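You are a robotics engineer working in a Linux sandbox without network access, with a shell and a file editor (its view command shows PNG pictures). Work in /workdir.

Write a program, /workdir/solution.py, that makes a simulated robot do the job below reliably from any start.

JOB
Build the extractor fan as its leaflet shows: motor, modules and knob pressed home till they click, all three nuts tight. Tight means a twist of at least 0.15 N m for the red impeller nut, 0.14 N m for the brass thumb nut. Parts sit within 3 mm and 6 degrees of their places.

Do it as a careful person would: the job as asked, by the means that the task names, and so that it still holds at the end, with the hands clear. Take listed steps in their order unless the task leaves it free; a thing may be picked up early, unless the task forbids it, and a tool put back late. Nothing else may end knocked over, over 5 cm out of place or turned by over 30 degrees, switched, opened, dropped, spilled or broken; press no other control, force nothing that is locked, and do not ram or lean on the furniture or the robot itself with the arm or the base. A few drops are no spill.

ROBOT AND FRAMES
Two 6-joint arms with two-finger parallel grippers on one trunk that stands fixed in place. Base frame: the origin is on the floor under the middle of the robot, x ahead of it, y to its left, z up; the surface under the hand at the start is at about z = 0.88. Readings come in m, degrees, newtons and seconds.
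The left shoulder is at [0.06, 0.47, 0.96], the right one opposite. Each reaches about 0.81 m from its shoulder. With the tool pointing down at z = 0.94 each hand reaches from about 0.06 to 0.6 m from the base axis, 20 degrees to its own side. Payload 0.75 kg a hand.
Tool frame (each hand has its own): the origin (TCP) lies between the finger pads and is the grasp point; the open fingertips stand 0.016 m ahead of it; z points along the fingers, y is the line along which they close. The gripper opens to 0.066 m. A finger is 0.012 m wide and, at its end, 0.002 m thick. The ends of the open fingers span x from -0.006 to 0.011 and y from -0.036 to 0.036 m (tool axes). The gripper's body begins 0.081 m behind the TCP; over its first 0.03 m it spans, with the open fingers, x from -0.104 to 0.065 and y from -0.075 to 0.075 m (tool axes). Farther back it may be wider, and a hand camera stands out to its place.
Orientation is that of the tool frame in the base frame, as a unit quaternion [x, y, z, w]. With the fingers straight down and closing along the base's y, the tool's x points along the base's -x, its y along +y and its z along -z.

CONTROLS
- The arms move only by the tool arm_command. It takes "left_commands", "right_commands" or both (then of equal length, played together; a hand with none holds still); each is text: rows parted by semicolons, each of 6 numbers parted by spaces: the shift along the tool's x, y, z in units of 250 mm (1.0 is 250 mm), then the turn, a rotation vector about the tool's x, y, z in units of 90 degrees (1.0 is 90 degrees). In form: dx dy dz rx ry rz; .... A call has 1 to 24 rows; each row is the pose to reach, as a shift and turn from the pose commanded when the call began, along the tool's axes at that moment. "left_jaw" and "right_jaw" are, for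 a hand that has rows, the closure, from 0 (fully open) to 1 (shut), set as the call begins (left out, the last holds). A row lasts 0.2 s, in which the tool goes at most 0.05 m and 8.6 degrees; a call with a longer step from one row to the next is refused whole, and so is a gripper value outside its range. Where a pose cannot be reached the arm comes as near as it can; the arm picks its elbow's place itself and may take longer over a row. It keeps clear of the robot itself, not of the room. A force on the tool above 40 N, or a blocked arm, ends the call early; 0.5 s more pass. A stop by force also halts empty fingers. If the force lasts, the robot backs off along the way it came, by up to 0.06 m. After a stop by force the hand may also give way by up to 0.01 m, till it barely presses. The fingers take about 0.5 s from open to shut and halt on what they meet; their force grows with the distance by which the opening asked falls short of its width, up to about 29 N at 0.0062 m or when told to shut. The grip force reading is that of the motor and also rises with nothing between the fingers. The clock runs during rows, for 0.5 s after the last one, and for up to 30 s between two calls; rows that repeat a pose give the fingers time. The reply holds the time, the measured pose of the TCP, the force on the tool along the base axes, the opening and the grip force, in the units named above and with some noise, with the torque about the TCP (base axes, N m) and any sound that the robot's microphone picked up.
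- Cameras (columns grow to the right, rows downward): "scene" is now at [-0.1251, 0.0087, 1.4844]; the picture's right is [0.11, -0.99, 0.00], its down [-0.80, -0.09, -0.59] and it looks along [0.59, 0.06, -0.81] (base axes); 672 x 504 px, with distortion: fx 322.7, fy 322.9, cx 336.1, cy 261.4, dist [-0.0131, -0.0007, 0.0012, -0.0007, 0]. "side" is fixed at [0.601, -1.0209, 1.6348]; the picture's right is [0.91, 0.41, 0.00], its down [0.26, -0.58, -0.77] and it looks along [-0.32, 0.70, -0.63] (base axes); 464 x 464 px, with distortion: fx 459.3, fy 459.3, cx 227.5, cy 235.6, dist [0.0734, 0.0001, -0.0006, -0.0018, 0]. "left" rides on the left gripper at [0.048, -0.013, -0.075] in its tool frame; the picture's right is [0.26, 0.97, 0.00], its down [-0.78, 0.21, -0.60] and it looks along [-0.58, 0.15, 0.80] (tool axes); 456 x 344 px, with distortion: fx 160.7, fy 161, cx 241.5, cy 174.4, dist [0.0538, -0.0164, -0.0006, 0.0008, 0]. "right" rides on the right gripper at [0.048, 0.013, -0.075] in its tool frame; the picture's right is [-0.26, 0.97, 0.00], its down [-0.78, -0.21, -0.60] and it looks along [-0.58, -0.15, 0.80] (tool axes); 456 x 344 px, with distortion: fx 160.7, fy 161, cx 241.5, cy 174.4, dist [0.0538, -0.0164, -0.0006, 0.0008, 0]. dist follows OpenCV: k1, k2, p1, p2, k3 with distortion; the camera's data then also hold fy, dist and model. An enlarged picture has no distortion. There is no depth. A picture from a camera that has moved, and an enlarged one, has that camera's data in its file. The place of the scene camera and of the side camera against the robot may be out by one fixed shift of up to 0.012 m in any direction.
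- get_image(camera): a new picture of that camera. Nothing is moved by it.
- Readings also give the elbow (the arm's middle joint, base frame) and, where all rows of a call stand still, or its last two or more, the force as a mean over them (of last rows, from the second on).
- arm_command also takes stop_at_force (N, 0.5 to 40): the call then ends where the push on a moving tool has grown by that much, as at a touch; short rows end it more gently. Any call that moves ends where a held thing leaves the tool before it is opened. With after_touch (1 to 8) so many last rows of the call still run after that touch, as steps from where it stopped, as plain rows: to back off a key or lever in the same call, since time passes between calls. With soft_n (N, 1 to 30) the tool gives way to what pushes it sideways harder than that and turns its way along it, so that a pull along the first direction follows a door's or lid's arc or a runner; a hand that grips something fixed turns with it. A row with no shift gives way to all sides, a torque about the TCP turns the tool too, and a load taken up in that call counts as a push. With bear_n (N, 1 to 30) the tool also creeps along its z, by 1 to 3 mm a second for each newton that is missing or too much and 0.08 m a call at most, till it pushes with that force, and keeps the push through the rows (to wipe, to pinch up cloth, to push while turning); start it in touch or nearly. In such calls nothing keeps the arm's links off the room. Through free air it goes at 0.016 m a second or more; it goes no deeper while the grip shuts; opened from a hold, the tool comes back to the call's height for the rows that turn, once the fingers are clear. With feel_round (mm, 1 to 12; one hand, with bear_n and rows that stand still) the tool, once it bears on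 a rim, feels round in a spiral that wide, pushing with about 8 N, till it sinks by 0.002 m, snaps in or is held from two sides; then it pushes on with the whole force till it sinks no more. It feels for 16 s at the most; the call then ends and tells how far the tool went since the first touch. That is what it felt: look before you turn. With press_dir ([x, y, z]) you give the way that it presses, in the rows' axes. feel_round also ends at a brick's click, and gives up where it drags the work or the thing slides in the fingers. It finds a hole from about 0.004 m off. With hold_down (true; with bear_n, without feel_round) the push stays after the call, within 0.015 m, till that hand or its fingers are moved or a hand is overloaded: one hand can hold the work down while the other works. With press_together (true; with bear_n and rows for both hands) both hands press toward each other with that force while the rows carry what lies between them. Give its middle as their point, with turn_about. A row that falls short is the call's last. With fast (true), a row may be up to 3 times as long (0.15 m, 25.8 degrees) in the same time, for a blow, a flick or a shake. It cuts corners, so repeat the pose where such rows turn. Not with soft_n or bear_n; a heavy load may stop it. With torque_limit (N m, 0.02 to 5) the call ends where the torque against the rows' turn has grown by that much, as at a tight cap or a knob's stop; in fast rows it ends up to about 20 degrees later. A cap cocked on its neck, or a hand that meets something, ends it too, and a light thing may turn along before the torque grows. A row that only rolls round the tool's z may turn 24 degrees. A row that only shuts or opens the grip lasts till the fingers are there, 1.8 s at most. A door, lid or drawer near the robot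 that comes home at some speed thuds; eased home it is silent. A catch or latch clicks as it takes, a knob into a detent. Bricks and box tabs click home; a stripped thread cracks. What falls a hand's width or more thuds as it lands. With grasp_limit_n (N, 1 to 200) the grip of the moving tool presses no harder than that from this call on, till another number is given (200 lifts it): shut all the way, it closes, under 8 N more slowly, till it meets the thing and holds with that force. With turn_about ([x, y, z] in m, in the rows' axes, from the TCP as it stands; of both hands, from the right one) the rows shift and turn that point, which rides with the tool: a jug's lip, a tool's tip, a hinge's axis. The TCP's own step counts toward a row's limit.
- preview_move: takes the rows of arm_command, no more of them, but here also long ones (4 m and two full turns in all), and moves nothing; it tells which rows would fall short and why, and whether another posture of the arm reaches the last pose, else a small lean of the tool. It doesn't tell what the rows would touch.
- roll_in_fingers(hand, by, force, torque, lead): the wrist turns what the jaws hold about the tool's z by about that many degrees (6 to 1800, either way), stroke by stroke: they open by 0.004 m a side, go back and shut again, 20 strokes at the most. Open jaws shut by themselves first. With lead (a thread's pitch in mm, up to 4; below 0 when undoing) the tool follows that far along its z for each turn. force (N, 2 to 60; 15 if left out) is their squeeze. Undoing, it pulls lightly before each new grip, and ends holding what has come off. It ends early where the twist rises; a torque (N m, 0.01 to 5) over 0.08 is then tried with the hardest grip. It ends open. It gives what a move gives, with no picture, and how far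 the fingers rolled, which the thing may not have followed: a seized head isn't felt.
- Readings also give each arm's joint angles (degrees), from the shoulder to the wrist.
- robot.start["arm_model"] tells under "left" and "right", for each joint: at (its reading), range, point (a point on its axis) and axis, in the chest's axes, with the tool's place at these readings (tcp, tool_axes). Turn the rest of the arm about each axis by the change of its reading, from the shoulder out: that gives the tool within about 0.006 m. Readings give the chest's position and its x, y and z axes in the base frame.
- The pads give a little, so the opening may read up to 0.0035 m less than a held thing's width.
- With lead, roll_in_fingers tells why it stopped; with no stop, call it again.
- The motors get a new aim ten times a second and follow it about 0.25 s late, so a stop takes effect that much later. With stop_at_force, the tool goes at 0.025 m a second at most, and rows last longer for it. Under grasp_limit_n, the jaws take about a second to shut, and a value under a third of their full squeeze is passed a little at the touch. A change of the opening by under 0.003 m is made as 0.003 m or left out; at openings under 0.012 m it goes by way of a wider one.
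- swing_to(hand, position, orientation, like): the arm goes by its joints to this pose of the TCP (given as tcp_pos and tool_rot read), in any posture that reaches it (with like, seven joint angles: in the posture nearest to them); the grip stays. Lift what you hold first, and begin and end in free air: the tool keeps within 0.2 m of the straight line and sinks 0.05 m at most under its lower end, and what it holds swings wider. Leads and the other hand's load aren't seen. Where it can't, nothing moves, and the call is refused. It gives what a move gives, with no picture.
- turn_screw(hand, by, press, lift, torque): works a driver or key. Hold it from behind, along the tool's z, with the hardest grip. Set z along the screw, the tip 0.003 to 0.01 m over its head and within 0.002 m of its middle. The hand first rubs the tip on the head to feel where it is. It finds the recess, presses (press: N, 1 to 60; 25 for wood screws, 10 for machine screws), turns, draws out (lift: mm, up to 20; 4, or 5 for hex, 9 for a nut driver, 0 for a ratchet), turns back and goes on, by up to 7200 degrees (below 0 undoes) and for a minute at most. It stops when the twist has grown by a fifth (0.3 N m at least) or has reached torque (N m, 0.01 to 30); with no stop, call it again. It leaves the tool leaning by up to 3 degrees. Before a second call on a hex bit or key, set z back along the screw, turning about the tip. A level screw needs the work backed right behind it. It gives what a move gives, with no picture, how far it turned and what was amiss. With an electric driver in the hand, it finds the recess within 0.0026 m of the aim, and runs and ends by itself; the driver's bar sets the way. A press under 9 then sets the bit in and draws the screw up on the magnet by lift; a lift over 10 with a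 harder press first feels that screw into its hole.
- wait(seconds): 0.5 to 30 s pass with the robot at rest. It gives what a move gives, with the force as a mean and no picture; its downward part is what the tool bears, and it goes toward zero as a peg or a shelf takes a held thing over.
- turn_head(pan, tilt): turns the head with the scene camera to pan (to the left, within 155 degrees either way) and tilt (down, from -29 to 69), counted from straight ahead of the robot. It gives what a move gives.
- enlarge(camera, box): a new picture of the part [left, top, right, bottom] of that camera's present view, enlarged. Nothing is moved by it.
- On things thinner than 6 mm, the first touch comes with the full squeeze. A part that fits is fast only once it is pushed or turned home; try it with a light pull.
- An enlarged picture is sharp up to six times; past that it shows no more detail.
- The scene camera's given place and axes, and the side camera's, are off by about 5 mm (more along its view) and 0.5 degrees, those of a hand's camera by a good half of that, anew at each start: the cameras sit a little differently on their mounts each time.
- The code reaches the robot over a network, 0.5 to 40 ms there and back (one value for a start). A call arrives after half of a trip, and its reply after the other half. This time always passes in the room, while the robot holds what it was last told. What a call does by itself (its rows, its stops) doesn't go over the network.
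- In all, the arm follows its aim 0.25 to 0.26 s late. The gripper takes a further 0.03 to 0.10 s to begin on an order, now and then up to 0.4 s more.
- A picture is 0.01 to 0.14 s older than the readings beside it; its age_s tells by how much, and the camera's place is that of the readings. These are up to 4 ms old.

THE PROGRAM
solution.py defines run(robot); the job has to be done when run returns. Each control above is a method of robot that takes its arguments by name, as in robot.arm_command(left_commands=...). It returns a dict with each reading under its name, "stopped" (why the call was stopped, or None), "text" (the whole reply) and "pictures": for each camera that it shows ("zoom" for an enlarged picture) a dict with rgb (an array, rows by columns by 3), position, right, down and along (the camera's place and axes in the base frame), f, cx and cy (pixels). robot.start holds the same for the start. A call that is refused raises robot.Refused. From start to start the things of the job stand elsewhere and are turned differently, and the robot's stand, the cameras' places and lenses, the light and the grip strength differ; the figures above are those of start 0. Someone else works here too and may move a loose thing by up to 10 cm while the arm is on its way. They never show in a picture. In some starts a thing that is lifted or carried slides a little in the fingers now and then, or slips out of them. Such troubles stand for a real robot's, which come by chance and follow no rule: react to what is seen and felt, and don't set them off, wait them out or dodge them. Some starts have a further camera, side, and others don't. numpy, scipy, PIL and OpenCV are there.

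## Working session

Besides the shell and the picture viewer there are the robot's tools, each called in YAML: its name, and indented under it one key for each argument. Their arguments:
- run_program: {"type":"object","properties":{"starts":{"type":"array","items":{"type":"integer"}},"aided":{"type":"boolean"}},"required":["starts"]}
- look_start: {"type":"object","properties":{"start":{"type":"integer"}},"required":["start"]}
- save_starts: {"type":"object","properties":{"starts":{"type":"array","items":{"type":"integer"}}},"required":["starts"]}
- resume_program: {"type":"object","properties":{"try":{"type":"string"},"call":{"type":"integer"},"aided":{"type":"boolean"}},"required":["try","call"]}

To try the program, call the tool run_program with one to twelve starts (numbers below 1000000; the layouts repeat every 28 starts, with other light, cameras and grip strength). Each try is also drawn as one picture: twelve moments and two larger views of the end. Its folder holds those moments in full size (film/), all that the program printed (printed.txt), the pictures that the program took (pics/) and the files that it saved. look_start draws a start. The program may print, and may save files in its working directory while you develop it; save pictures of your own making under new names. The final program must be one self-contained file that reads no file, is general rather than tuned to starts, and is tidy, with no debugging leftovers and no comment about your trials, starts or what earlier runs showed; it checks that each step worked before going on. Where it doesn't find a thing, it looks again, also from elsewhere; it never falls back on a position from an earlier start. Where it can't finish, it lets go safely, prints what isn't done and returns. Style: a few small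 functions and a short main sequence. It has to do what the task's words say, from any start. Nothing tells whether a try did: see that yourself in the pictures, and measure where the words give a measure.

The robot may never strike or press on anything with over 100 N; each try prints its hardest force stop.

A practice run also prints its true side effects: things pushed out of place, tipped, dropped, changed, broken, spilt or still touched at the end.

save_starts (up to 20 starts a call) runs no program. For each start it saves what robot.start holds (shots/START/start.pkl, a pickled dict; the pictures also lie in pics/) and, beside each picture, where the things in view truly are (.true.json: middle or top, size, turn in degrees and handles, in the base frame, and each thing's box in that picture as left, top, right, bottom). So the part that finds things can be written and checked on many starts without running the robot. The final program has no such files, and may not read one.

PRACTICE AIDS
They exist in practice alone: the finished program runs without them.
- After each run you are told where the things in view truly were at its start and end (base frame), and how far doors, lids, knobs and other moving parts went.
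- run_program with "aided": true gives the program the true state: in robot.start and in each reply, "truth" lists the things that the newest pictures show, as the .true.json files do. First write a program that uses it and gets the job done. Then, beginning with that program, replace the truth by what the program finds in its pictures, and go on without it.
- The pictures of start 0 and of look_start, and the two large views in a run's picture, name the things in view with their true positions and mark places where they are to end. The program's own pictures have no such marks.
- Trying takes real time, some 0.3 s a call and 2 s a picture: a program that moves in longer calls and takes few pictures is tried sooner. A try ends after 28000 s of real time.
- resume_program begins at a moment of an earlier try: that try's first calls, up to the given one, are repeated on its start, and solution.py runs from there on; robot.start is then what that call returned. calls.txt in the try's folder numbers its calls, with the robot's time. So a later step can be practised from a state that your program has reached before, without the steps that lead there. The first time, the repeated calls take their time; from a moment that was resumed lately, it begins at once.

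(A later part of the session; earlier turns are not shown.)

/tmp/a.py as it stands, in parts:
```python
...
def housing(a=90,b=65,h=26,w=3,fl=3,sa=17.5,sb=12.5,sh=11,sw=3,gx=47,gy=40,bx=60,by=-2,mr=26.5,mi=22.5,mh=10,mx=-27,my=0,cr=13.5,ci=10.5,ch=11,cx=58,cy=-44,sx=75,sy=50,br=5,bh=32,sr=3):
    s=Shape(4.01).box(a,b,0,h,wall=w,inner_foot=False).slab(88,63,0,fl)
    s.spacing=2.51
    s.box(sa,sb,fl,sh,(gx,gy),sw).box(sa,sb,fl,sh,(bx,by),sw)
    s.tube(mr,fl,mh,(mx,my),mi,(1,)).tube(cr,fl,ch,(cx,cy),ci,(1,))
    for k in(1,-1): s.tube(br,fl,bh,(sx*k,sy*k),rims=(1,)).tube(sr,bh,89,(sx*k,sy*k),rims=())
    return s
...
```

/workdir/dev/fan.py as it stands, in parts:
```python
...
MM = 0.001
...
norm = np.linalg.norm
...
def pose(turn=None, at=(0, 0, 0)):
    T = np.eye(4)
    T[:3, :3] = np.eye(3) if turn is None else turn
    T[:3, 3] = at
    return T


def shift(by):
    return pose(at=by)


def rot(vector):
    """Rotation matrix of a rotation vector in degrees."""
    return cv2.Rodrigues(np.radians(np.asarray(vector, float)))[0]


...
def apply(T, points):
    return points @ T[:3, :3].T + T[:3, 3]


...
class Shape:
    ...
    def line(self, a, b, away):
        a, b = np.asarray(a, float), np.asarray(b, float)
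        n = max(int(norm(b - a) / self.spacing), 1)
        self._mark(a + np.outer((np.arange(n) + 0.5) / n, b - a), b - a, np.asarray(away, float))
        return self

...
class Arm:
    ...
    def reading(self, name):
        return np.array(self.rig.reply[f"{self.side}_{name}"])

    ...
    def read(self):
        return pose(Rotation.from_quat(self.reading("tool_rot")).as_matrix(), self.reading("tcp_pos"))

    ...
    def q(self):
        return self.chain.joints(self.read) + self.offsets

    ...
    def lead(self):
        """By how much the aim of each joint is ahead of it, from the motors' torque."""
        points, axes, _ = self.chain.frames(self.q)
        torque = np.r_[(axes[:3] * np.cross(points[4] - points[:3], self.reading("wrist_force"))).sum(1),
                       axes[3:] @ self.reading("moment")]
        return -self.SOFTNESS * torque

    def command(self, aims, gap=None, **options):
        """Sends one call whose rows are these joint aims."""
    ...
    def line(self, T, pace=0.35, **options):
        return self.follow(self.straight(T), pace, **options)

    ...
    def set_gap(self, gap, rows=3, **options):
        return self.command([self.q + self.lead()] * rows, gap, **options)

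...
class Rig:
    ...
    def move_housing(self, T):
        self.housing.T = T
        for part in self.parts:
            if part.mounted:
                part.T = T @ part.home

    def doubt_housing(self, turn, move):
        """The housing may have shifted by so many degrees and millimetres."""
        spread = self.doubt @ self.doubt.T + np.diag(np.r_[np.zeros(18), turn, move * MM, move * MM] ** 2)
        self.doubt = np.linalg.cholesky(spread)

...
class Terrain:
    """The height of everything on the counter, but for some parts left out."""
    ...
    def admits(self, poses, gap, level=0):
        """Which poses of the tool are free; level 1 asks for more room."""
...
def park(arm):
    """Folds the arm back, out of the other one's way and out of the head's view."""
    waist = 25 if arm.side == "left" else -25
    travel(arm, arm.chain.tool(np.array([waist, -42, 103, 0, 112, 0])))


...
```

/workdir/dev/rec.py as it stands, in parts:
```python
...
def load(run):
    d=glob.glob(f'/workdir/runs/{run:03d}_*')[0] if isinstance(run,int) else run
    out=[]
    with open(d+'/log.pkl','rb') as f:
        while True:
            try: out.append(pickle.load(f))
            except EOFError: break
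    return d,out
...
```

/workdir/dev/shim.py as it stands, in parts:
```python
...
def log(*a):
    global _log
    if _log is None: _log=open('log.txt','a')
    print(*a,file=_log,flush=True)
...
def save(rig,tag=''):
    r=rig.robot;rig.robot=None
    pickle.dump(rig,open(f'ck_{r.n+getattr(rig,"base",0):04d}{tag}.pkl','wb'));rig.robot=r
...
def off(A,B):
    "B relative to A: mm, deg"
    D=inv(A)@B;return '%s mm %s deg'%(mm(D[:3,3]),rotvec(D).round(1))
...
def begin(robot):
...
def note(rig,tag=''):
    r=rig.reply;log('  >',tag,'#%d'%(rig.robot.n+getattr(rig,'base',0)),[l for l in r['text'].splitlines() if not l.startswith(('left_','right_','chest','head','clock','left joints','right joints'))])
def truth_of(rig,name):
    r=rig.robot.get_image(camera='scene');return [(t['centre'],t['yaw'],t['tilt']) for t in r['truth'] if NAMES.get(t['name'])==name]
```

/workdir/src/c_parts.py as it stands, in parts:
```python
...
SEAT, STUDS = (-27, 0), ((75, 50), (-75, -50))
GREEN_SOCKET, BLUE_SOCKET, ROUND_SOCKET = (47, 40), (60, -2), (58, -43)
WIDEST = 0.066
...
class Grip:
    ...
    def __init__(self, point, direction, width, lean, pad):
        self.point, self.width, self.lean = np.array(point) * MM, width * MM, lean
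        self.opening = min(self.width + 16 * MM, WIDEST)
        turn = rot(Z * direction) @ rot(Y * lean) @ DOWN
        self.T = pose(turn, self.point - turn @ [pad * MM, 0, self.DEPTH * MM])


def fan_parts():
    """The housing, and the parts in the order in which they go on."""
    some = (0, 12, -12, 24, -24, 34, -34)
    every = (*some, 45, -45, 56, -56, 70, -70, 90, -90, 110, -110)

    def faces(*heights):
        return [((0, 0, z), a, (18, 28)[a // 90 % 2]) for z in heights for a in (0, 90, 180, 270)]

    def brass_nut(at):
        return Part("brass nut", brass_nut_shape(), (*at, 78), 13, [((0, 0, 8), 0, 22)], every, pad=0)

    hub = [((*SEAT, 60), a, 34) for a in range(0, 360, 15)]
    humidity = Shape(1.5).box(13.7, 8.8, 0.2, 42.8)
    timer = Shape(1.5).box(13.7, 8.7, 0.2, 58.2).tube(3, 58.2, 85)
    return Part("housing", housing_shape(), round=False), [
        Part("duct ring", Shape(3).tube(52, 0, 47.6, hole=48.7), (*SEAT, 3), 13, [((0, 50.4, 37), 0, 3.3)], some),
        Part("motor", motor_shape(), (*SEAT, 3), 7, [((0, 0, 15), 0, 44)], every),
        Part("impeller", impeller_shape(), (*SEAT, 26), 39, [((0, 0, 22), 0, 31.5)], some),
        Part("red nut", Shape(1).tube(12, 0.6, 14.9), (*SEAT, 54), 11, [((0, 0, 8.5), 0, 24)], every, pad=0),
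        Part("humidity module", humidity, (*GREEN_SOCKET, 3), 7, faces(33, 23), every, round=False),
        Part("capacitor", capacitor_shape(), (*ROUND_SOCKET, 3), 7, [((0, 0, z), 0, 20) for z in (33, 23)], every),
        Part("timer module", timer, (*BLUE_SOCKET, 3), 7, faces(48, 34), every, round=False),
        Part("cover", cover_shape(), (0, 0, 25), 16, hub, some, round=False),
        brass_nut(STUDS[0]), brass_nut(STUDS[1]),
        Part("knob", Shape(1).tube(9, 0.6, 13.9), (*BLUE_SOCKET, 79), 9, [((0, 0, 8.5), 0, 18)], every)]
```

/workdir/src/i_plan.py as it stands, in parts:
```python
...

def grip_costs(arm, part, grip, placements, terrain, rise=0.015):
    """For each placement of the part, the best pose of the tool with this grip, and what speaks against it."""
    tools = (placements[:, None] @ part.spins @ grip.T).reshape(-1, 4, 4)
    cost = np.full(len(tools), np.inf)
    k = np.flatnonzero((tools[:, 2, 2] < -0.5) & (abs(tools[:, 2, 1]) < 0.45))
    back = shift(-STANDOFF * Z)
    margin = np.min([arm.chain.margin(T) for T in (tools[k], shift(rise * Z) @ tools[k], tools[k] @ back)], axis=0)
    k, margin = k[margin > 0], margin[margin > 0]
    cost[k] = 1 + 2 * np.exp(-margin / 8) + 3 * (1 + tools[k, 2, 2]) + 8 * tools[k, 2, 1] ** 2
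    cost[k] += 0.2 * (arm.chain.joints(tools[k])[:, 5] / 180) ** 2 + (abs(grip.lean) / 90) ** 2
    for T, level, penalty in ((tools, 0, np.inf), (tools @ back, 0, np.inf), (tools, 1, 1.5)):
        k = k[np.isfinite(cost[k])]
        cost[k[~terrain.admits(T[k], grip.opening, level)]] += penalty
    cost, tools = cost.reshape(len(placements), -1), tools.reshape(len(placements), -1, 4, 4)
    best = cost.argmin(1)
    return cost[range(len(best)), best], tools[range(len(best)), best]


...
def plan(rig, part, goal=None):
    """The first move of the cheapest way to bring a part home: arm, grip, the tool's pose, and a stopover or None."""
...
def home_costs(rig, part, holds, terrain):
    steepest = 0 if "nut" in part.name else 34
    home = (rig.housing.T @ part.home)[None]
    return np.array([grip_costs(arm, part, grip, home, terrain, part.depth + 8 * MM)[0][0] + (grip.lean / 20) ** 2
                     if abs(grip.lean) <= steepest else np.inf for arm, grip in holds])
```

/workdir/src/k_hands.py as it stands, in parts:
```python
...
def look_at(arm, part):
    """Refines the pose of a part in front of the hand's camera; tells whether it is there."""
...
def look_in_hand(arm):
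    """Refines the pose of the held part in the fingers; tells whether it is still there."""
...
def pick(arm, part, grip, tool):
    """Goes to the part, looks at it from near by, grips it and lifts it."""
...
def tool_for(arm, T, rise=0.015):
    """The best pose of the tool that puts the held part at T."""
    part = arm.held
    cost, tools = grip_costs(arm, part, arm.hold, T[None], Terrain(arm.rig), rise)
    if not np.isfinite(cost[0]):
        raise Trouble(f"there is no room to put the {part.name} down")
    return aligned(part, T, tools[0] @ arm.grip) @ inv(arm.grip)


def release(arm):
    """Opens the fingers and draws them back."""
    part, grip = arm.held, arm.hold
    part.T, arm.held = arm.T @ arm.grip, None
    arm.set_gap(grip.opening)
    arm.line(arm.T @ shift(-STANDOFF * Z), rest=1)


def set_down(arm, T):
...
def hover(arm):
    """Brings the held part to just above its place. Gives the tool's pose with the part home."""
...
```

```bash
cd /workdir && cat dev/shim.py dev/rec.py dev/vis.py dev/env.py dev/build.py solution.py; ls runs shots
```

```text
"""Development helpers: truth -> poses, logging, checkpoints."""
from fan import *
import fan, pickle, glob, os, sys, time
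from rec import Rec
NAMES={'grey duct ring':'duct ring','fan motor':'motor','black impeller':'impeller','red impeller nut':'red nut','green humidity module':'humidity module','yellow capacitor':'capacitor','blue timer module':'timer module','fan cover':'cover','brass thumb nut':'brass nut','blue timer knob':'knob','fan housing':'housing'}
_log=None
def log(*a):
    global _log
    if _log is None: _log=open('log.txt','a')
    print(*a,file=_log,flush=True)
def from_truth(rig):
    tr=rig.robot.start['truth']
    free=[rig.housing,*rig.parts]
    for t in tr:
        if t['name']=='fan parts board': rig.board=shift([*t['centre'][:2],BOARD])
        p=next((p for p in free if p.name==NAMES.get(t['name'])),None)
        if p:
            free.remove(p);R=rot(Z*t['yaw'])@rot(X*t['tilt']*(t['tilt']>60));p.T=pose(R,t['centre']-R@p.middle)
    rig.housing.T[2,3]=BOARD
def save(rig,tag=''):
    r=rig.robot;rig.robot=None
    pickle.dump(rig,open(f'ck_{r.n+getattr(rig,"base",0):04d}{tag}.pkl','wb'));rig.robot=r
def restore(robot,path):
    rig=pickle.load(open(path,'rb'));rig.robot=robot;rig.reply=robot.start;rig.base=int(os.path.basename(path)[3:7]);return rig
def mm(v): return np.round(np.asarray(v)*1e3,1)
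def off(A,B):
    "B relative to A: mm, deg"
    D=inv(A)@B;return '%s mm %s deg'%(mm(D[:3,3]),rotvec(D).round(1))
_vinit=View.__init__
def _init(s,picture,*a,**k): _vinit(s,picture,*a,**k);s.src=picture
def _get(s): return {k:v for k,v in s.__dict__.items() if k not in('rgb','dx','dy','_fields')}
def _set(s,d): _vinit(s,d['src']);s.__dict__.update(d)
View.__init__,View.__getstate__,View.__setstate__=_init,_get,_set
class Replay:
    class Refused(Exception): pass
    def __init__(s,run):
        import rec
        s.d,s.log=rec.load(run);s.n=0;s.pics={n:f for n,f,*_ in rec.shots(run)}
        s.start=dict(s.log[0][3]);s.start['pictures']={c:rec.picture(f'{s.d}/pics/000_{c}.png') for c in s.start['pictures']} if os.path.exists(s.d+'/pics/000_scene.png') else {}
    def __getattr__(s,name):
        import rec
        def call(**kw):
            s.n+=1;n,nm,k,r,t=s.log[s.n];assert nm==name,(s.n,nm,name)
            r=dict(r)
            if r.get('pictures'): r['pictures']={c:rec.picture(s.pics[n]) for c in r['pictures']}
            return r
        return call
FITS=[]
def keep_fits(store=None):
    "records every register() call"
    plain=fan.register
    def register(views,shape,T,spread,pivot=None,others=(),**k):
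        args=pickle.dumps((views,shape,T,spread,pivot,list(others),k));F=plain(views,shape,T,spread,pivot,others,**k)
        FITS.append((args,F.T,F.score))
        if store: pickle.dump((args,F.T,F.score),open(store%len(FITS),'wb'))
        return F
    fan.register=register
def trace():
    "logs the main steps"
    def wrap_(name,after):
        f=getattr(fan,name)
        def g(*a,**k):
            r=f(*a,**k);log('%6.1f'%a[0].rig.reply['clock'] if hasattr(a[0],'rig') else '      ',name,after(r,*a,**k));return r
        setattr(fan,name,g);globals()[name]=g
    def la(r,arm,part): return '%s %s %.2f n=%d at %s up %s'%(arm.side,part.name,arm.fit.score,arm.fit.count,mm(part.centre),part.T[:3,2].round(2))
    wrap_('look_at',la)
    wrap_('look_in_hand',lambda r,arm:'%.2f n=%d gap %.1f %s'%(arm.fit.score,arm.fit.count,arm.gap*1e3,off(inv(arm.hold.T),aligned(arm.held,arm.grip,inv(arm.hold.T)))))
    wrap_('plan',lambda r,rig,part,*a:r and '%s: %s lean %d h %.0f q %s stop %s'%(part.name,r[0].side,r[1].lean,r[1].point[2]*1e3,r[0].chain.joints(r[2]).round(),r[3] is not None and mm(r[3][:3,3])))
    old=Rig.sight_housing
    def sh(s,views,arm=None,**k):
        H=s.housing.T;T=old(s,views,arm,**k)
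        log('   housing',arm and arm.side,T is not None and '%.2f n=%d %s'%(s.fit.score,s.fit.count,off(H,T)));return T
    Rig.sight_housing=sh
    st=Arm.settle
    def settle(s,T,*a,**k):
        n=s.rig.robot.n;m=s.miss(T);st(s,T,*a,**k);log('   settle %.1f -> %.1f in %d'%(m,s.miss(T),s.rig.robot.n-n))
    Arm.settle=settle
def orient(rig,part):
    "lying or tilted parts: pose from a scene zoom near the true place"
    c=part.centre;v=rig.view(c+np.array([[1,1,1],[-1,-1,-1],[1,-1,0],[-1,1,0]])*part.radius*1.3)
    hyp=[rot(Z*a)@rot(X*t) for a in range(0,360,20) for t in((90,) if part.lying else(0,35))]
    F=max((register([v],part.shape,pose(R,c-R@part.middle),leeway(8,np.array([4,4,1.5])),others=rig.others(part),keep=1) for R in hyp),key=lambda f:f.score)
    part.T=F.T;log('orient',part.name,'%.2f'%F.score,part.T[:3,2].round(2))
def begin(robot):
    robot=Rec(robot);rig=Rig(robot);from_truth(rig);trace()
    for a in rig.arms: park(a)
    rig.doubt_housing(2,10);rig.sight_housing([rig.view(rig.housing.corners)])
    for a in rig.arms: calibrate(a);park(a)
    for t in robot.start['truth']:
        for p in rig.parts:
            if p.T is not None and t['name'] in NAMES and norm(p.centre-t['centre'])<1e-3 and t['tilt']>15:
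                p.lying=t['tilt']>60;orient(rig,p)
    save(rig);return rig
def note(rig,tag=''):
    r=rig.reply;log('  >',tag,'#%d'%(rig.robot.n+getattr(rig,'base',0)),[l for l in r['text'].splitlines() if not l.startswith(('left_','right_','chest','head','clock','left joints','right joints'))])
def truth_of(rig,name):
    r=rig.robot.get_image(camera='scene');return [(t['centre'],t['yaw'],t['tilt']) for t in r['truth'] if NAMES.get(t['name'])==name]
"""Development recorder: logs each call and reply (no pixels) to log.pkl."""
import pickle, time, sys, os, json, glob
import numpy as np
class Rec:
    def __init__(s, robot):
        s._r=robot; s.start=robot.start; s.Refused=robot.Refused; s.n=0; s._f=open('log.pkl','wb'); s._t0=time.time()
        s._dump('start',{},robot.start)
    def _dump(s,name,kw,r):
        q={k:v for k,v in r.items() if k!='pictures'}
        q['pictures']={c:{k:v for k,v in p.items() if k!='rgb'} for c,p in r.get('pictures',{}).items()}
        pickle.dump((s.n,name,kw,q,time.time()-s._t0),s._f); s._f.flush()
    def __getattr__(s,name):
        def call(**kw):
            s.n+=1
            try: r=getattr(s._r,name)(**kw)
            except s.Refused as e:
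                s._dump(name,kw,{'refused':str(e)}); raise
            s._dump(name,kw,r); return r
        return call
def load(run):
    d=glob.glob(f'/workdir/runs/{run:03d}_*')[0] if isinstance(run,int) else run
    out=[]
    with open(d+'/log.pkl','rb') as f:
        while True:
            try: out.append(pickle.load(f))
            except EOFError: break
    return d,out
def picture(path):
    from PIL import Image
    p=json.load(open(path[:-4]+'.json'))
    p={k:(np.array(v) if isinstance(v,list) else v) for k,v in p.items()}
    p['rgb']=np.array(Image.open(path).convert('RGB'))
    return p
def shots(run):
    """[(call, file, last readings, reply)] of all pictures a run took."""
    d,log=load(run)
    files=sorted((f for f in glob.glob(d+'/pics/*.png') if int(os.path.basename(f).split('_')[0])>0),key=lambda f:int(os.path.basename(f).split('_')[0]))
    calls=[];last=None
    for n,name,kw,r,t in log:
        if 'clock' in r: last=r
        if n>0 and r.get('pictures'): calls.append((n,last,r,kw))
    files=files[len(files)-len(calls):]
    return [(n,f,last,r,kw) for (n,last,r,kw),f in zip(calls,files)]
import cv2, numpy as np
def draw(view,items,scale=2,crop=None,others=()):
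    im=cv2.resize(np.clip(view.rgb*1.25,0,255).astype(np.uint8),None,fx=scale,fy=scale,interpolation=cv2.INTER_CUBIC)
    for k,(shape,T) in enumerate(items):
        p,a=view.outline(shape,T,[i for j,i in enumerate(items) if j!=k]+list(others))
        if not len(p): continue
        uv,n=view.trace(p,a,T)
        for u in uv:
            cv2.circle(im,tuple(((u+.5)*scale*16-8).astype(int)),12,[(255,0,0),(0,255,0),(0,255,255),(255,0,255),(255,255,0)][k%5],-1,cv2.LINE_AA,4)
    if crop is not None:
        x0,y0,x1,y1=[max(int(c*scale),0) for c in crop]; im=im[y0:y1,x0:x1]
    return im
def sheet(ims,cols=3,out='/tmp/m.png',labels=None):
    h=max(i.shape[0] for i in ims);w=max(i.shape[1] for i in ims);cols=min(cols,len(ims))
    W=np.zeros((h*((len(ims)+cols-1)//cols),w*cols,3),np.uint8)
    for k,i in enumerate(ims):
        i=np.ascontiguousarray(i)
        if labels: cv2.putText(i,str(labels[k]),(3,14),0,.45,(255,255,0),1,cv2.LINE_AA)
        W[h*(k//cols):h*(k//cols)+i.shape[0],w*(k%cols):w*(k%cols)+i.shape[1]]=i
    cv2.imwrite(out,W[...,::-1])
import sys; sys.path.insert(0,'/workdir/dev')
import build; build.load()
from fan import *
import fan
from rec import *; from vis import *
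import time
np.set_printoptions(suppress=True,precision=2,linewidth=160)
import glob,sys
def build():
    s=''.join(open(f).read() for f in sorted(glob.glob('/workdir/src/*.py'))).rstrip()+'\n'
    return s
def load():
    import types,os
    path='/workdir/dev/fan.py'; s=build()
    if not os.path.exists(path) or open(path).read()!=s: open(path,'w').write(s)
if __name__=='__main__': load()
exec(open('/workdir/dev/env.py').read())
import shim
from shim import *
def run(robot):
    rig=begin(robot)
    for part in rig.parts[:3]:
        while True:
            arm,grip,tool,stop=fan.plan(rig,part)
            for o in rig.arms:
                if o is not arm and abs(o.q[1]+42)>5: park(o)
            fan.pick(arm,part,grip,tool);save(rig,'_picked')
            if stop is None: break
            fan.set_down(arm,stop);fan.look_at(arm,part)
        tool=fan.hover(arm);save(rig,'_hover');log('hover',off(tool,arm.T))
        arm.line(shift(-2*MM*Z)@tool,0.08,rest=2);note(rig);log('down',off(tool,arm.T),arm.reading('wrist_force'))
        arm.command([arm.q+arm.lead()]*8,bear_n=8 if part.name!='motor' else 25);note(rig);log('press',off(tool,arm.T),arm.reading('wrist_force'))
        fan.look_in_hand(arm)
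        fan.release(arm);log(truth_of(rig,part.name),truth_of(rig,'housing'))
        part.mounted=True;rig.doubt_housing(1,2);rig.move_housing(rig.housing.T);save(rig,'_done')
runs:
002_start0
003_start0
004_start0
005_start0
006_start0
007_start0
007_start5
008_start0
008_start5
009_start0
009_start1
009_start8

shots:
0
1
10
11
12
13
2
3
4
5
6
7
8
9
```

```bash
cd /workdir && ls shots/0/pics start0/pics && python3 -c "
import json
d=json.load(open('shots/0/pics/000_scene.true.json'))
for t in (d if isinstance(d,list) else d.get('things',d)): print(t)
" | cut -c1-260
```

```text
shots/0/pics:
000_left.json
000_left.png
000_left.true.json
000_right.json
000_right.png
000_right.true.json
000_scene.json
000_scene.png
000_scene.true.json
000_side.json
000_side.png
000_side.true.json

start0/pics:
000_left.json
000_left.png
000_right.json
000_right.png
000_scene.json
000_scene.png
000_side.json
000_side.png
{'name': 'fan housing', 'centre': [0.332, 0.02, 0.934], 'size': [0.18, 0.13, 0.091], 'yaw': -90.0, 'tilt': 0, 'foot_top_z': [0.889, 0.98], 'box': [310, 210, 395, 279]}
{'name': 'grey duct ring', 'centre': [0.377, -0.155, 0.913], 'size': [0.104, 0.104, 0.048], 'yaw': -90.0, 'tilt': 0, 'foot_top_z': [0.889, 0.937], 'box': [407, 213, 459, 261]}
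{'name': 'black impeller', 'centre': [0.384, -0.284, 0.903], 'size': [0.085, 0.087, 0.028], 'yaw': -90.0, 'tilt': 0, 'foot_top_z': [0.889, 0.917], 'box': [468, 229, 506, 260]}
{'name': 'fan cover', 'centre': [0.388, 0.356, 0.922], 'size': [0.18, 0.13, 0.067], 'yaw': -144.0, 'tilt': 7, 'foot_top_z': [0.877, 0.968], 'box': [178, 183, 258, 257]}
{'name': 'fan motor', 'centre': [0.27, -0.125, 0.92], 'size': [0.044, 0.044, 0.062], 'yaw': -90.0, 'tilt': 0, 'foot_top_z': [0.889, 0.951], 'box': [409, 262, 431, 289]}
{'name': 'red impeller nut', 'centre': [0.227, -0.271, 0.897], 'size': [0.024, 0.024, 0.016], 'yaw': 6.0, 'tilt': 0, 'foot_top_z': [0.889, 0.905], 'box': [485, 296, 499, 309]}
{'name': 'blue timer module', 'centre': [0.387, 0.155, 0.931], 'size': [0.028, 0.018, 0.085], 'yaw': -90.0, 'tilt': 0, 'foot_top_z': [0.889, 0.974], 'box': [291, 203, 307, 232]}
{'name': 'green humidity module', 'centre': [0.223, 0.236, 0.898], 'size': [0.028, 0.018, 0.043], 'yaw': 152.0, 'tilt': 90, 'foot_top_z': [0.889, 0.907], 'box': [237, 270, 261, 292]}
{'name': 'yellow capacitor', 'centre': [0.425, 0.004, 0.899], 'size': [0.02, 0.02, 0.042], 'yaw': 10.0, 'tilt': 90, 'foot_top_z': [0.889, 0.909], 'box': [355, 215, 373, 224]}
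{'name': 'brass thumb nut', 'centre': [0.268, -0.197, 0.895], 'size': [0.022, 0.022, 0.013], 'yaw': -107.0, 'tilt': 0, 'foot_top_z': [0.889, 0.902], 'box': [448, 277, 459, 288]}
{'name': 'brass thumb nut', 'centre': [0.224, -0.036, 0.895], 'size': [0.022, 0.022, 0.013], 'yaw': 62.0, 'tilt': 0, 'foot_top_z': [0.889, 0.902], 'box': [371, 287, 383, 299]}
{'name': 'blue timer knob', 'centre': [0.303, -0.245, 0.896], 'size': [0.018, 0.018, 0.015], 'yaw': -35.0, 'tilt': 0, 'foot_top_z': [0.889, 0.904], 'box': [469, 266, 479, 276]}
{'name': 'fan parts board', 'centre': [0.332, 0.01, 0.884], 'size': [0.76, 0.22, 0.009], 'yaw': -90.0, 'tilt': 0, 'foot_top_z': [0.88, 0.889], 'box': [182, 209, 540, 313]}
{'name': 'tooth mug', 'centre': [0.494, 0.165, 0.928], 'size': [0.066, 0.063, 0.095], 'yaw': 0.0, 'tilt': 0, 'foot_top_z': [0.88, 0.975], 'box': [287, 164, 315, 208]}
{'name': 'toothbrush', 'centre': [0.471, -0.035, 0.888], 'size': [0.186, 0.012, 0.016], 'yaw': -92.0, 'tilt': 0, 'foot_top_z': [0.88, 0.896], 'box': [344, 206, 417, 218]}
{'name': 'toothbrush', 'centre': [0.504, -0.025, 0.888], 'size': [0.186, 0.012, 0.016], 'yaw': -88.0, 'tilt': 0, 'foot_top_z': [0.88, 0.896], 'box': [340, 199, 412, 207]}
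```

View /workdir/shots/0/pics/000_scene.png

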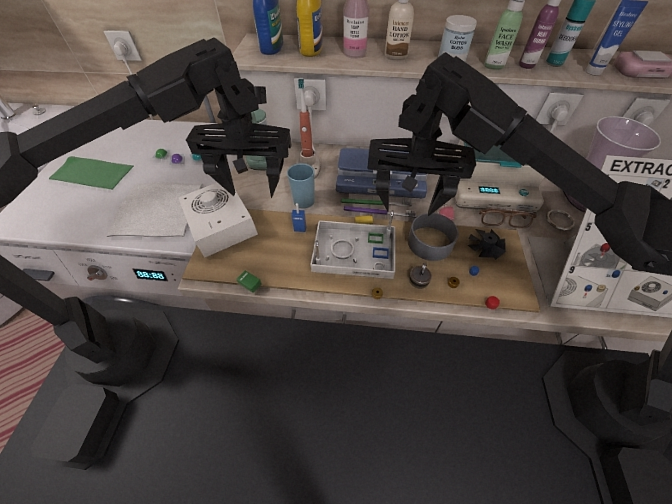

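```bash
cd /workdir && python3 - <<'E'
import re
p='src/c_parts.py';s=open(p).read()
s=s.replace("        self.opening = min(self.width + 16 * MM, WIDEST)\n","        self.opening, self.ajar = min(self.width + 16 * MM, WIDEST), self.width + 7 * MM\n")
s=s.replace("""    some = (0, 12, -12, 24, -24, 34, -34)
    every = (*some, 45, -45, 56, -56, 70, -70, 90, -90, 110, -110)""","""    some = (0, 12, -12, 24, -24, 34, -34)
    every = (*some, 40, -40, 46, -46, 54, -54, 70, -70, 90, -90, 110, -110)""")
open(p,'w').write(s)
p='src/i_plan.py';s=open(p).read()
s=s.replace("def grip_costs(arm, part, grip, placements, terrain, rise=0.015):","def grip_costs(arm, part, grip, placements, terrain, rise=0.015, gap=None):")
s=s.replace("terrain.admits(T[k], grip.opening, level)","terrain.admits(T[k], gap or grip.opening, level)")
s=s.replace("part.depth + 8 * MM)[0][0]","part.depth + 8 * MM, grip.ajar)[0][0]")
open(p,'w').write(s)
p='src/k_hands.py';s=open(p).read()
s=s.replace("Terrain(arm.rig), rise)","Terrain(arm.rig), rise, arm.hold.ajar)").replace("arm.set_gap(grip.opening)\n    arm.line(arm.T @","arm.set_gap(grip.ajar)\n    arm.line(arm.T @")
open(p,'w').write(s)
E
cat > solution.py <<'E'
exec(open('/workdir/dev/env.py').read())
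import shim
from shim import *
def run(robot):
    rig=begin(robot)
    for part in rig.parts[:3]:
        while True:
            arm,grip,tool,stop=fan.plan(rig,part)
            for o in rig.arms:
                if o is not arm and abs(o.q[1]+42)>5: park(o)
            fan.pick(arm,part,grip,tool);save(rig,'_picked')
            if stop is None: break
            fan.set_down(arm,stop);fan.look_at(arm,part)
        tool=fan.hover(arm);save(rig,'_hover');log('hover',off(tool,arm.T))
        arm.line(shift(-2*MM*Z)@tool,0.08,rest=2);note(rig);log('down',off(tool,arm.T),arm.reading('wrist_force'))
        if (arm.T-tool)[2,3]>0.6*part.depth:
            arm.command([arm.q+arm.lead()]*4,bear_n=10,feel_round=5,press_dir=list(-arm.T[2,:3]));note(rig);log('feel',off(tool,arm.T),arm.reading('wrist_force'))
        arm.command([arm.q+arm.lead()]*10,bear_n=8 if part.name!='motor' else 25,press_dir=list(-arm.T[2,:3]));note(rig);log('press',off(tool,arm.T),arm.reading('wrist_force'))
        fan.look_in_hand(arm)
        fan.release(arm);log(truth_of(rig,part.name),truth_of(rig,'housing'))
        part.mounted=True;rig.doubt_housing(1,2);rig.move_housing(rig.housing.T);save(rig,'_done')
E
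python3 - <<'E'
exec(open('/workdir/dev/env.py').read())
import json,pickle
for s in range(14):
    d=json.load(open(f'/workdir/shots/{s}/pics/000_scene.true.json'))
    d=d if isinstance(d,list) else d['things']
    h=[t for t in d if t['name']=='fan housing'][0];b=[t for t in d if t['name']=='fan parts board'][0]
    T=pose(rot(Z*h['yaw']),h['centre'])
    out=[]
    for at in (SEAT,*STUDS,GREEN_SOCKET,BLUE_SOCKET,ROUND_SOCKET):
        p=apply(T,np.array([*at,0])*MM);out.append(min(norm(p[:2]-[.06,y]) for y in(.47,-.47)))
    print(s,b['centre'][:2],h['centre'][:2],h['yaw'],np.round(out,3).tolist(),[t['name'].split()[-1] for t in d if t['tilt']>15])
E
```

```text
0 [0.332, 0.01] [0.332, 0.02] -90.0 [0.503, 0.525, 0.436, 0.542, 0.508, 0.489] ['module', 'capacitor']Traceback (most recent call last):
  File "<stdin>", line 11, in <module>
KeyError: 'tilt'
```

run_program:
  starts: [0]
  aided: true

```text
start 0: the program crashed; ended at 155 s after 114 calls; force stops 5, the hardest at 54 N; side effects: none; picture: runs/010_start0/film.png
truly, at the start (base frame, m): fan housing middle [0.332, 0.02, 0.934], turned -90.0 degrees; grey duct ring middle [0.377, -0.155, 0.913], turned -90.0 degrees; black impeller middle [0.384, -0.284, 0.903], turned -90.0 degrees; fan cover middle [0.388, 0.356, 0.922], turned -144.0 degrees; fan motor middle [0.27, -0.125, 0.92], turned -90.0 degrees; red impeller nut middle [0.227, -0.271, 0.897], turned 6.0 degrees; blue timer module middle [0.387, 0.155, 0.931], turned -90.0 degrees; green humidity module middle [0.223, 0.236, 0.898], turned 152.0 degrees; yellow capacitor middle [0.425, 0.004, 0.899], turned 10.0 degrees; brass thumb nut middle [0.268, -0.197, 0.895], turned -107.0 degrees; brass thumb nut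 middle [0.224, -0.036, 0.895], turned 62.0 degrees; blue timer knob middle [0.303, -0.245, 0.896], turned -35.0 degrees; fan parts board middle [0.332, 0.01, 0.884], turned -90.0 degrees; tooth mug middle [0.494, 0.165, 0.928], turned 0.0 degrees; toothbrush middle [0.471, -0.035, 0.888], turned -92.0 degrees; toothbrush middle [0.504, -0.025, 0.888], turned -88.0 degrees
truly, at the end (base frame, m): fan housing middle [0.333, 0.021, 0.934], turned -90.0 degrees; grey duct ring middle [0.333, 0.047, 0.917], turned 0.0 degrees; black impeller middle [0.384, -0.284, 0.903], turned -90.0 degrees; fan cover middle [0.388, 0.356, 0.922], turned -144.0 degrees; fan motor middle [0.333, 0.048, 0.924], turned -131.0 degrees; red impeller nut middle [0.227, -0.271, 0.897], turned 6.0 degrees; blue timer module middle [0.387, 0.155, 0.931], turned -90.0 degrees; green humidity module middle [0.223, 0.236, 0.898], turned 152.0 degrees; yellow capacitor middle [0.428, 0.004, 0.899], turned 10.0 degrees; brass thumb nut middle [0.268, -0.197, 0.895], turned -107.0 degrees; brass thumb nut middle [0.224, -0.036, 0.895], turned 62.0 degrees; blue timer knob middle [0.303, -0.245, 0.896], turned -35.0 degrees; spectacles middle [0.479, -0.345, 0.901], turned -90.0 degrees; ultrasonic cleaner start button middle [0.536, -0.39, 0.927], slid to -0.0 (shut 0.0, open 0.003); ultrasonic cleaner lid middle [0.622, -0.335, 0.989], turned to -0.0 degrees (shut 0.0, open 98.0); dental retainer middle [0.489, -0.2, 0.885], turned 0.0 degrees
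truly, parts that move: sensor soap dispenser power button slides from 0 (shut) to 3 (open) mm: -0 at the start, -0 to -0 on the way, -0 at the end; ultrasonic cleaner lid turns from 0 (shut) to 98 (open) degrees: -0 at the start, -0 to -0 on the way, -0 at the end; ultraviolet steriliser start button slides from 0 (shut) to 3 (open) mm: -0 at the start, -0 to -0 on the way, -0 at the end; ultrasonic cleaner start button slides from 0 (shut) to 3 (open) mm: -0 at the start, -0 to -0 on the way, -0 at the end; electric toothbrush button slides from 0 (shut) to 3 (open) mm: -0 at the start, -0 to -0 on the way, -0 at the end; counter top left drawer slides from 0 (shut) to 391 (open) mm: 0 at the start, 0 to 0 on the way, 0 at the end
Traceback (most recent call last):
  File "solution.py", line 11, in run
    fan.pick(arm,part,grip,tool);save(rig,'_picked')
    ~~~~~~~~^^^^^^^^^^^^^^^^^^^^
  File "/workdir/dev/fan.py", line 1090, in pick
    raise Trouble(f"the fingers missed the {part.name}")
fan.Trouble: the fingers missed the impeller
```

```bash
cd /workdir && cut -c1-420 runs/010_start0/log.txt | tail -n +10
```

```text
orient humidity module 0.64 [-0.47 -0.88  0.03]
orient capacitor 0.63 [-0.16  0.99  0.01]
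       plan duct ring: right lean 0 h 37 q [51. 19. 88.  0. 73. -9.] stop False
  49.3 look_at right duct ring 0.67 n=261 at [ 376.7 -153.8  911.6] up [-0. -0.  1.]
  50.6 look_at right duct ring 0.66 n=255 at [ 376.4 -153.8  911.7] up [-0. -0.  1.]
   settle 0.5 -> 0.5 in 0
  55.5 look_in_hand 0.65 n=184 gap 2.2 [-1.1 -0.1  0.2] mm [-0.5  0.4  0. ] deg
  59.8 look_in_hand 0.66 n=184 gap 2.2 [-1.2 -0.2  0.2] mm [-0.5  0.4  0. ] deg
   housing right 0.72 n=719 [-1.8 -0.1  0.2] mm [-0.   0.2  0. ] deg
  61.0 look_in_hand 0.64 n=184 gap 2.2 [-1.2 -0.2  0.2] mm [-0.5  0.4  0. ] deg
   housing right 0.69 n=678 [-1.3 -0.   0.1] mm [-0.   0.1  0. ] deg
   settle 4.8 -> 3.9 in 4
hover [-0.   1.4 -9.5] mm [-0.6  0.  -0.2] deg
  >  #48 []
down [ 0.2  0.2 -0.4] mm [-0.   0.3  0.3] deg [10.9 22.8  5. ]
  >  #49 []
press [ 0.3  0.1 -0.2] mm [1.3 0.2 0.4] deg [ 7.4 15.6 12.5]
  70.4 look_in_hand 0.58 n=185 gap 2.3 [-0.9  0.7 -1. ] mm [0.8 0.2 0. ] deg
[([0.333, 0.048, 0.917], 0.0, 0)] [([0.332, 0.02, 0.934], -90.0, 0)]
       plan motor: left lean -24 h 15 q [-70.  44.  53.  -2.  59.   6.] stop [290.  157.  888.6]
  89.6 look_at left motor 0.71 n=532 at [ 269.9 -124.9  919.5] up [ 0. -0.  1.]
  90.8 look_at left motor 0.70 n=525 at [ 270.3 -124.8  919.6] up [ 0. -0.  1.]
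   settle 2.6 -> 0.8 in 2
  97.8 look_in_hand 0.70 n=481 gap 42.8 [-0.2  0.3  1. ] mm [ 0.6 -0.3  0. ] deg
 101.6 look_in_hand 0.70 n=481 gap 42.8 [-0.3  0.3  1. ] mm [ 0.8 -0.2 -0. ] deg
 108.0 look_at left motor 0.68 n=526 at [289.5 156.6 920.5] up [-0.01 -0.    1.  ]
       plan motor: left lean 0 h 15 q [-54.  12. 103.   0.  65.   6.] stop False
 110.8 look_at left motor 0.67 n=524 at [289.  156.2 920.1] up [-0. -0.  1.]
 112.0 look_at left motor 0.65 n=524 at [289.2 156.2 920.3] up [-0.01 -0.01  1.  ]
   settle 2.3 -> 1.0 in 3
 119.8 look_in_hand 0.67 n=476 gap 42.6 [-0.9 -0.   0.2] mm [-0.4 -0.3  0. ] deg
 122.3 look_in_hand 0.67 n=475 gap 42.6 [-1.1 -0.   0.4] mm [-0.6 -0.2  0. ] deg
   housing left 0.67 n=578 [0.1 0.5 0.3] mm [ 0.1  0.1 -0. ] deg
 123.7 look_in_hand 0.68 n=476 gap 42.6 [-1.   0.   0.3] mm [-0.3 -0.2  0. ] deg
   housing left 0.65 n=447 [0.1 0.1 0.2] mm [ 0.1  0.1 -0. ] deg
   settle 1.5 -> 0.8 in 3
hover [ -0.2   0.2 -10.7] mm [ 0.2 -0.1  0.2] deg
  >  #98 []
down [ 1.1  1.4 -2.8] mm [-0.4 -0.4 -0. ] deg [ 0.3  0.9 11.9]
  >  #99 ['heard: snap']
press [ 0.2  1.4 -1.3] mm [-0.5 -1.6 -0.1] deg [ 3.6 -5.7 29.8]
 134.6 look_in_hand 0.68 n=447 gap 42.6 [-1.6 -0.2  0.7] mm [-1.   1.3  0. ] deg
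[([0.333, 0.048, 0.924], -131.0, 0)] [([0.333, 0.021, 0.934], -90.0, 0)]
       plan impeller: right lean 12 h 22 q [26. 16. 97.  5. 78. 25.] stop False
 145.5 look_at right impeller 0.70 n=375 at [ 383.4 -285.6  904.4] up [-0.  0.  1.]
 148.7 look_at right impeller 0.69 n=376 at [ 381.2 -284.7  903.7] up [-0.  0.  1.]
   settle 99.8 -> 102.4 in 3
```

View /workdir/runs/010_start0/film.png

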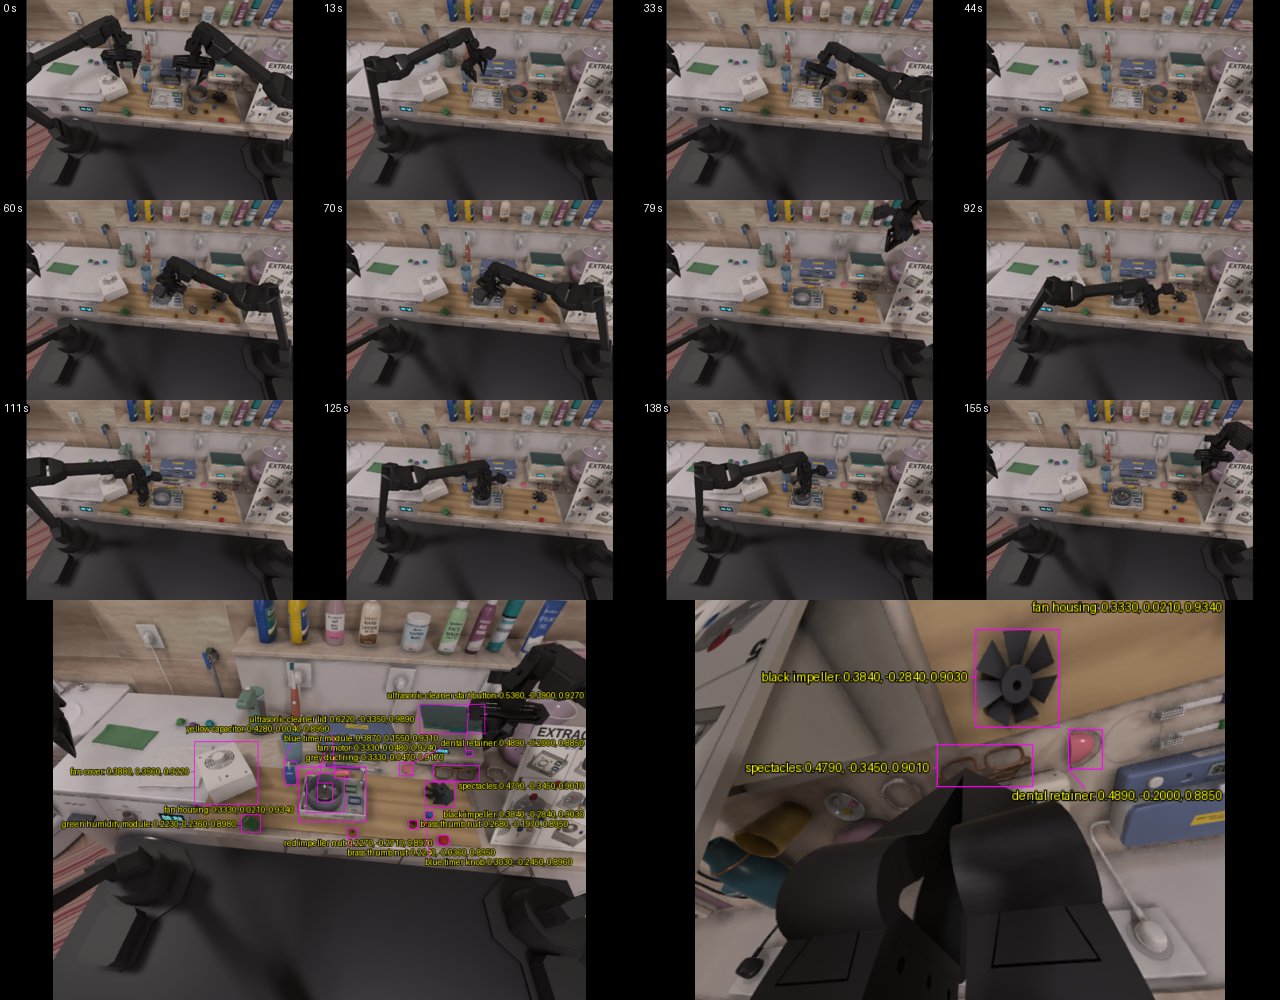

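```bash
cd /workdir && cat > dev/calls.py <<'E'
import sys;exec(open('/workdir/dev/env.py').read())
run=sys.argv[1];d,log=load(glob.glob(f'/workdir/runs/{run}*')[0]);a,b=int(sys.argv[2]),int(sys.argv[3])
for n,name,kw,r,t in log:
    if a<=n<=b and 'clock' in r:
        side=kw.get('hand') or ('left' if 'left_commands' in kw else 'right')
        rows=kw.get(side+'_commands','').split(';')
        q=np.array(r[side+'_joint angles'])[[0,1,3,4,5,6]]
        extra=[l for l in r['text'].splitlines() if not l.startswith(('left_','right_','chest','head','clock'))]
        print(n,'%.1f'%r['clock'],name[:4],side[0],len(rows),{k:v for k,v in kw.items() if 'commands' not in k and k not in('press_dir','hand')} or '',np.round(np.array(r[side+'_tcp_pos'])*1e3,1),q.round(1),'F',np.round(r[side+'_wrist_force']),'M',np.array(r[side+'_moment']),'g%.1f'%(r[side+'_finger_gap']*1e3),str(extra or '')[:300])
E
python3 dev/calls.py 010 51 58; python3 dev/calls.py 010 102 114; head -12 runs/010_start0/log.txt | cut -c1-200
```

```text
51 71.8 arm_ r 3 {'right_jaw': 0.843939393939394} [304.    8.2 943. ] [ 63.3  38.3  54.7  -0.8  85.6 -89.3] F [-4. -8. -0.] M [-0.02 -0.04 -0.04] g10.3 ["right joints allow a turn about the tool's z of: [260.0, -80.0]"]
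52 73.3 arm_ r 5  [303.9   8.3 973.6] [ 63.2  38.3  48.8  -0.7  91.6 -89.2] F [-1. -2. -8.] M [ 0.37 -0.24  0.  ] g10.3 ["right joints allow a turn about the tool's z of: [260.0, -80.0]"]
55 79.4 arm_ r 17  [ 410.2 -294.9 1188.5] [ 26.5  11.1  50.1   0.1 115.2 -54.2] F [16. 10. 16.] M [-0.23  0.41  0.02] g10.3 ["right joints allow a turn about the tool's z of: [220.0, -120.0]"]
56 83.1 arm_ r 16  [ 169.1 -528.9 1173.4] [-30.5 -43.4 102.9   1.4 112.4  -6.5] F [ 5. -1. 10.] M [0.16 0.45 0.  ] g10.3 ["right joints allow a turn about the tool's z of: [180.0, -170.0]"]
57 86.5 arm_ l 14 {'left_jaw': 0.09090909090909094} [ 443.3  182.7 1078.3] [36.6 12.4 72.1  0.7 78.7 -5.7] F [-15.  10.  -9.] M [0.29 0.17 0.06] g60.0 ["left joints allow a turn about the tool's z of: [170.0, -180.0]"]
58 89.6 arm_ l 13 {'left_jaw': 0.09090909090909094} [ 263.8 -110.9  938.2] [70.5 40.2 55.2  0.8 61.6 -7.4] F [ 2. -6.  7.] M [0.33 0.05 0.02] g60.0 ["left joints allow a turn about the tool's z of: [160.0, -180.0]"]
102 138.2 arm_ l 9  [337.3  37.8 966.1] [ 58.1  29.6  65.5  -2.   80.7 -18.3] F [-1.  1. -8.] M [-0.28 -0.13  0.03] g50.6 ["left joints allow a turn about the tool's z of: [150.0, -190.0]"]
105 142.9 arm_ l 20  [ 171.9  529.4 1170. ] [-29.1 -42.5 103.2   0.8 112.5  -5.4] F [ 8.  2. 10.] M [ 0.19 -0.25 -0.01] g50.6 ["left joints allow a turn about the tool's z of: [170.0, -180.0]"]
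106 145.5 arm_ r 19 {'right_jaw': 0.2803030303030303} [ 395.3 -365.1 1189.4] [ 15.5  10.1  51.5   4.1 125.3  20.2] F [-16.  -5. -17.] M [ 0.04 -0.47 -0.05] g47.3 ['right hand out of reach, approached as far as the arm can: row 10 (row 10: joint 5 at its end (1 is at the shoulder); short by 0.034 m and 3.0 degrees)', "right joints allow a turn about the tool's z of: [150.0, -190.0]"]
108 148.7 arm_ r 22  [ 398.4 -330.1 1070.5] [21.5  5.3 81.7  1.8 98.9 21. ] F [-3. -0. -1.] M [-0.49 -0.06  0.13] g47.3 ["right joints allow a turn about the tool's z of: [150.0, -190.0]", 'stops so far: 1, the hardest at 49 N', 'stopped in row 13 (right hand): the force on the tool passed its limit at 49 N (the readings are from after the stop); the commanded pose is now the measured one']
110 149.9 arm_ r 13  [ 397.1 -332.2 1071.1] [21.8  4.2 82.9  0.8 97.8 20.7] F [-13.  -4.  -8.] M [ 0.08 -0.41 -0.01] g47.3 ["right joints allow a turn about the tool's z of: [150.0, -190.0]", 'stops so far: 2, the hardest at 54 N', 'stopped in row 4 (right hand): the force on the tool passed its limit at 54 N (the readings are from after the stop); the commanded pose is now the measured one']
111 151.1 arm_ r 14  [ 398.3 -333.1 1071.5] [22.1  3.2 84.   0.  95.9 20.7] F [-9. -3. -6.] M [ 0.09 -0.42 -0.01] g47.3 ["right joints allow a turn about the tool's z of: [150.0, -190.0]", 'stops so far: 3, the hardest at 54 N', 'stopped in row 4 (right hand): the force on the tool passed its limit at 46 N (the readings are from after the stop); the commanded pose is now the measured one']
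112 152.2 arm_ r 14  [ 401.6 -333.5 1071.7] [22.5  2.  85.4 -1.3 93.1 20.7] F [5. 3. 9.] M [-0.94  0.26  0.08] g47.3 ["right joints allow a turn about the tool's z of: [150.0, -190.0]", 'stops so far: 4, the hardest at 54 N', 'stopped in row 4 (right hand): the force on the tool passed its limit at 49 N (the readings are from after the stop); the commanded pose is now the measured one']
113 153.4 arm_ r 13  [ 402.5 -334.6 1071.7] [22.9  1.1 86.6 -2.5 91.4 20.8] F [4. 2. 8.] M [-0.7   0.1  -0.03] g47.3 ["right joints allow a turn about the tool's z of: [150.0, -190.0]", 'stops so far: 5, the hardest at 54 N', 'stopped in row 4 (right hand): the force on the tool passed its limit at 48 N (the readings are from after the stop); the commanded pose is now the measured one']
114 155.2 arm_ r 5 {'grasp_limit_n': 200, 'right_jaw': 1.0} [ 400.2 -334.9 1072.3] [22.9  1.1 86.4 -2.3 92.1 21. ] F [-2. -2.  0.] M [-0.01  0.26  0.03] g0.0 ["right joints allow a turn about the tool's z of: [150.0, -190.0]", 'stops so far: 5, the hardest at 54 N']
   housing None 0.77 n=1422 [ 1.8 -3.3  0.1] mm [ 0.  -0.  -0.1] deg
   housing left 0.64 n=1354 [ 0.9  2.1 -0.1] mm [-0.   0.  -0.1] deg
   housing left 0.70 n=1462 [-0.7 -1.9 -0.1] mm [ 0.   0.1 -0.1] deg
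   housing left 0.67 n=1416 [-1.2 -0.3  0.5] mm [0.  0.1 0.1] deg
   housing left 0.65 n=1418 [-0.6 -0.   0.3] mm [0.  0.1 0.1] deg
   housing right 0.73 n=1291 [-1.6  2.7 -0. ] mm [-0.  -0.   0.4] deg
   housing right 0.73 n=1429 [ 0.3 -0.2  0.3] mm [-0.  -0.1  0. ] deg
   housing right 0.73 n=1434 [0.1 0.  0.1] mm [-0.  -0.1  0.1] deg
   housing right 0.71 n=1421 [-0.  -0.8 -0.7] mm [-0.1 -0.  -0. ] deg
orient humidity module 0.64 [-0.47 -0.88  0.03]
orient capacitor 0.63 [-0.16  0.99  0.01]
       plan duct ring: right lean 0 h 37 q [51. 19. 88.  0. 73. -9.] stop False
```

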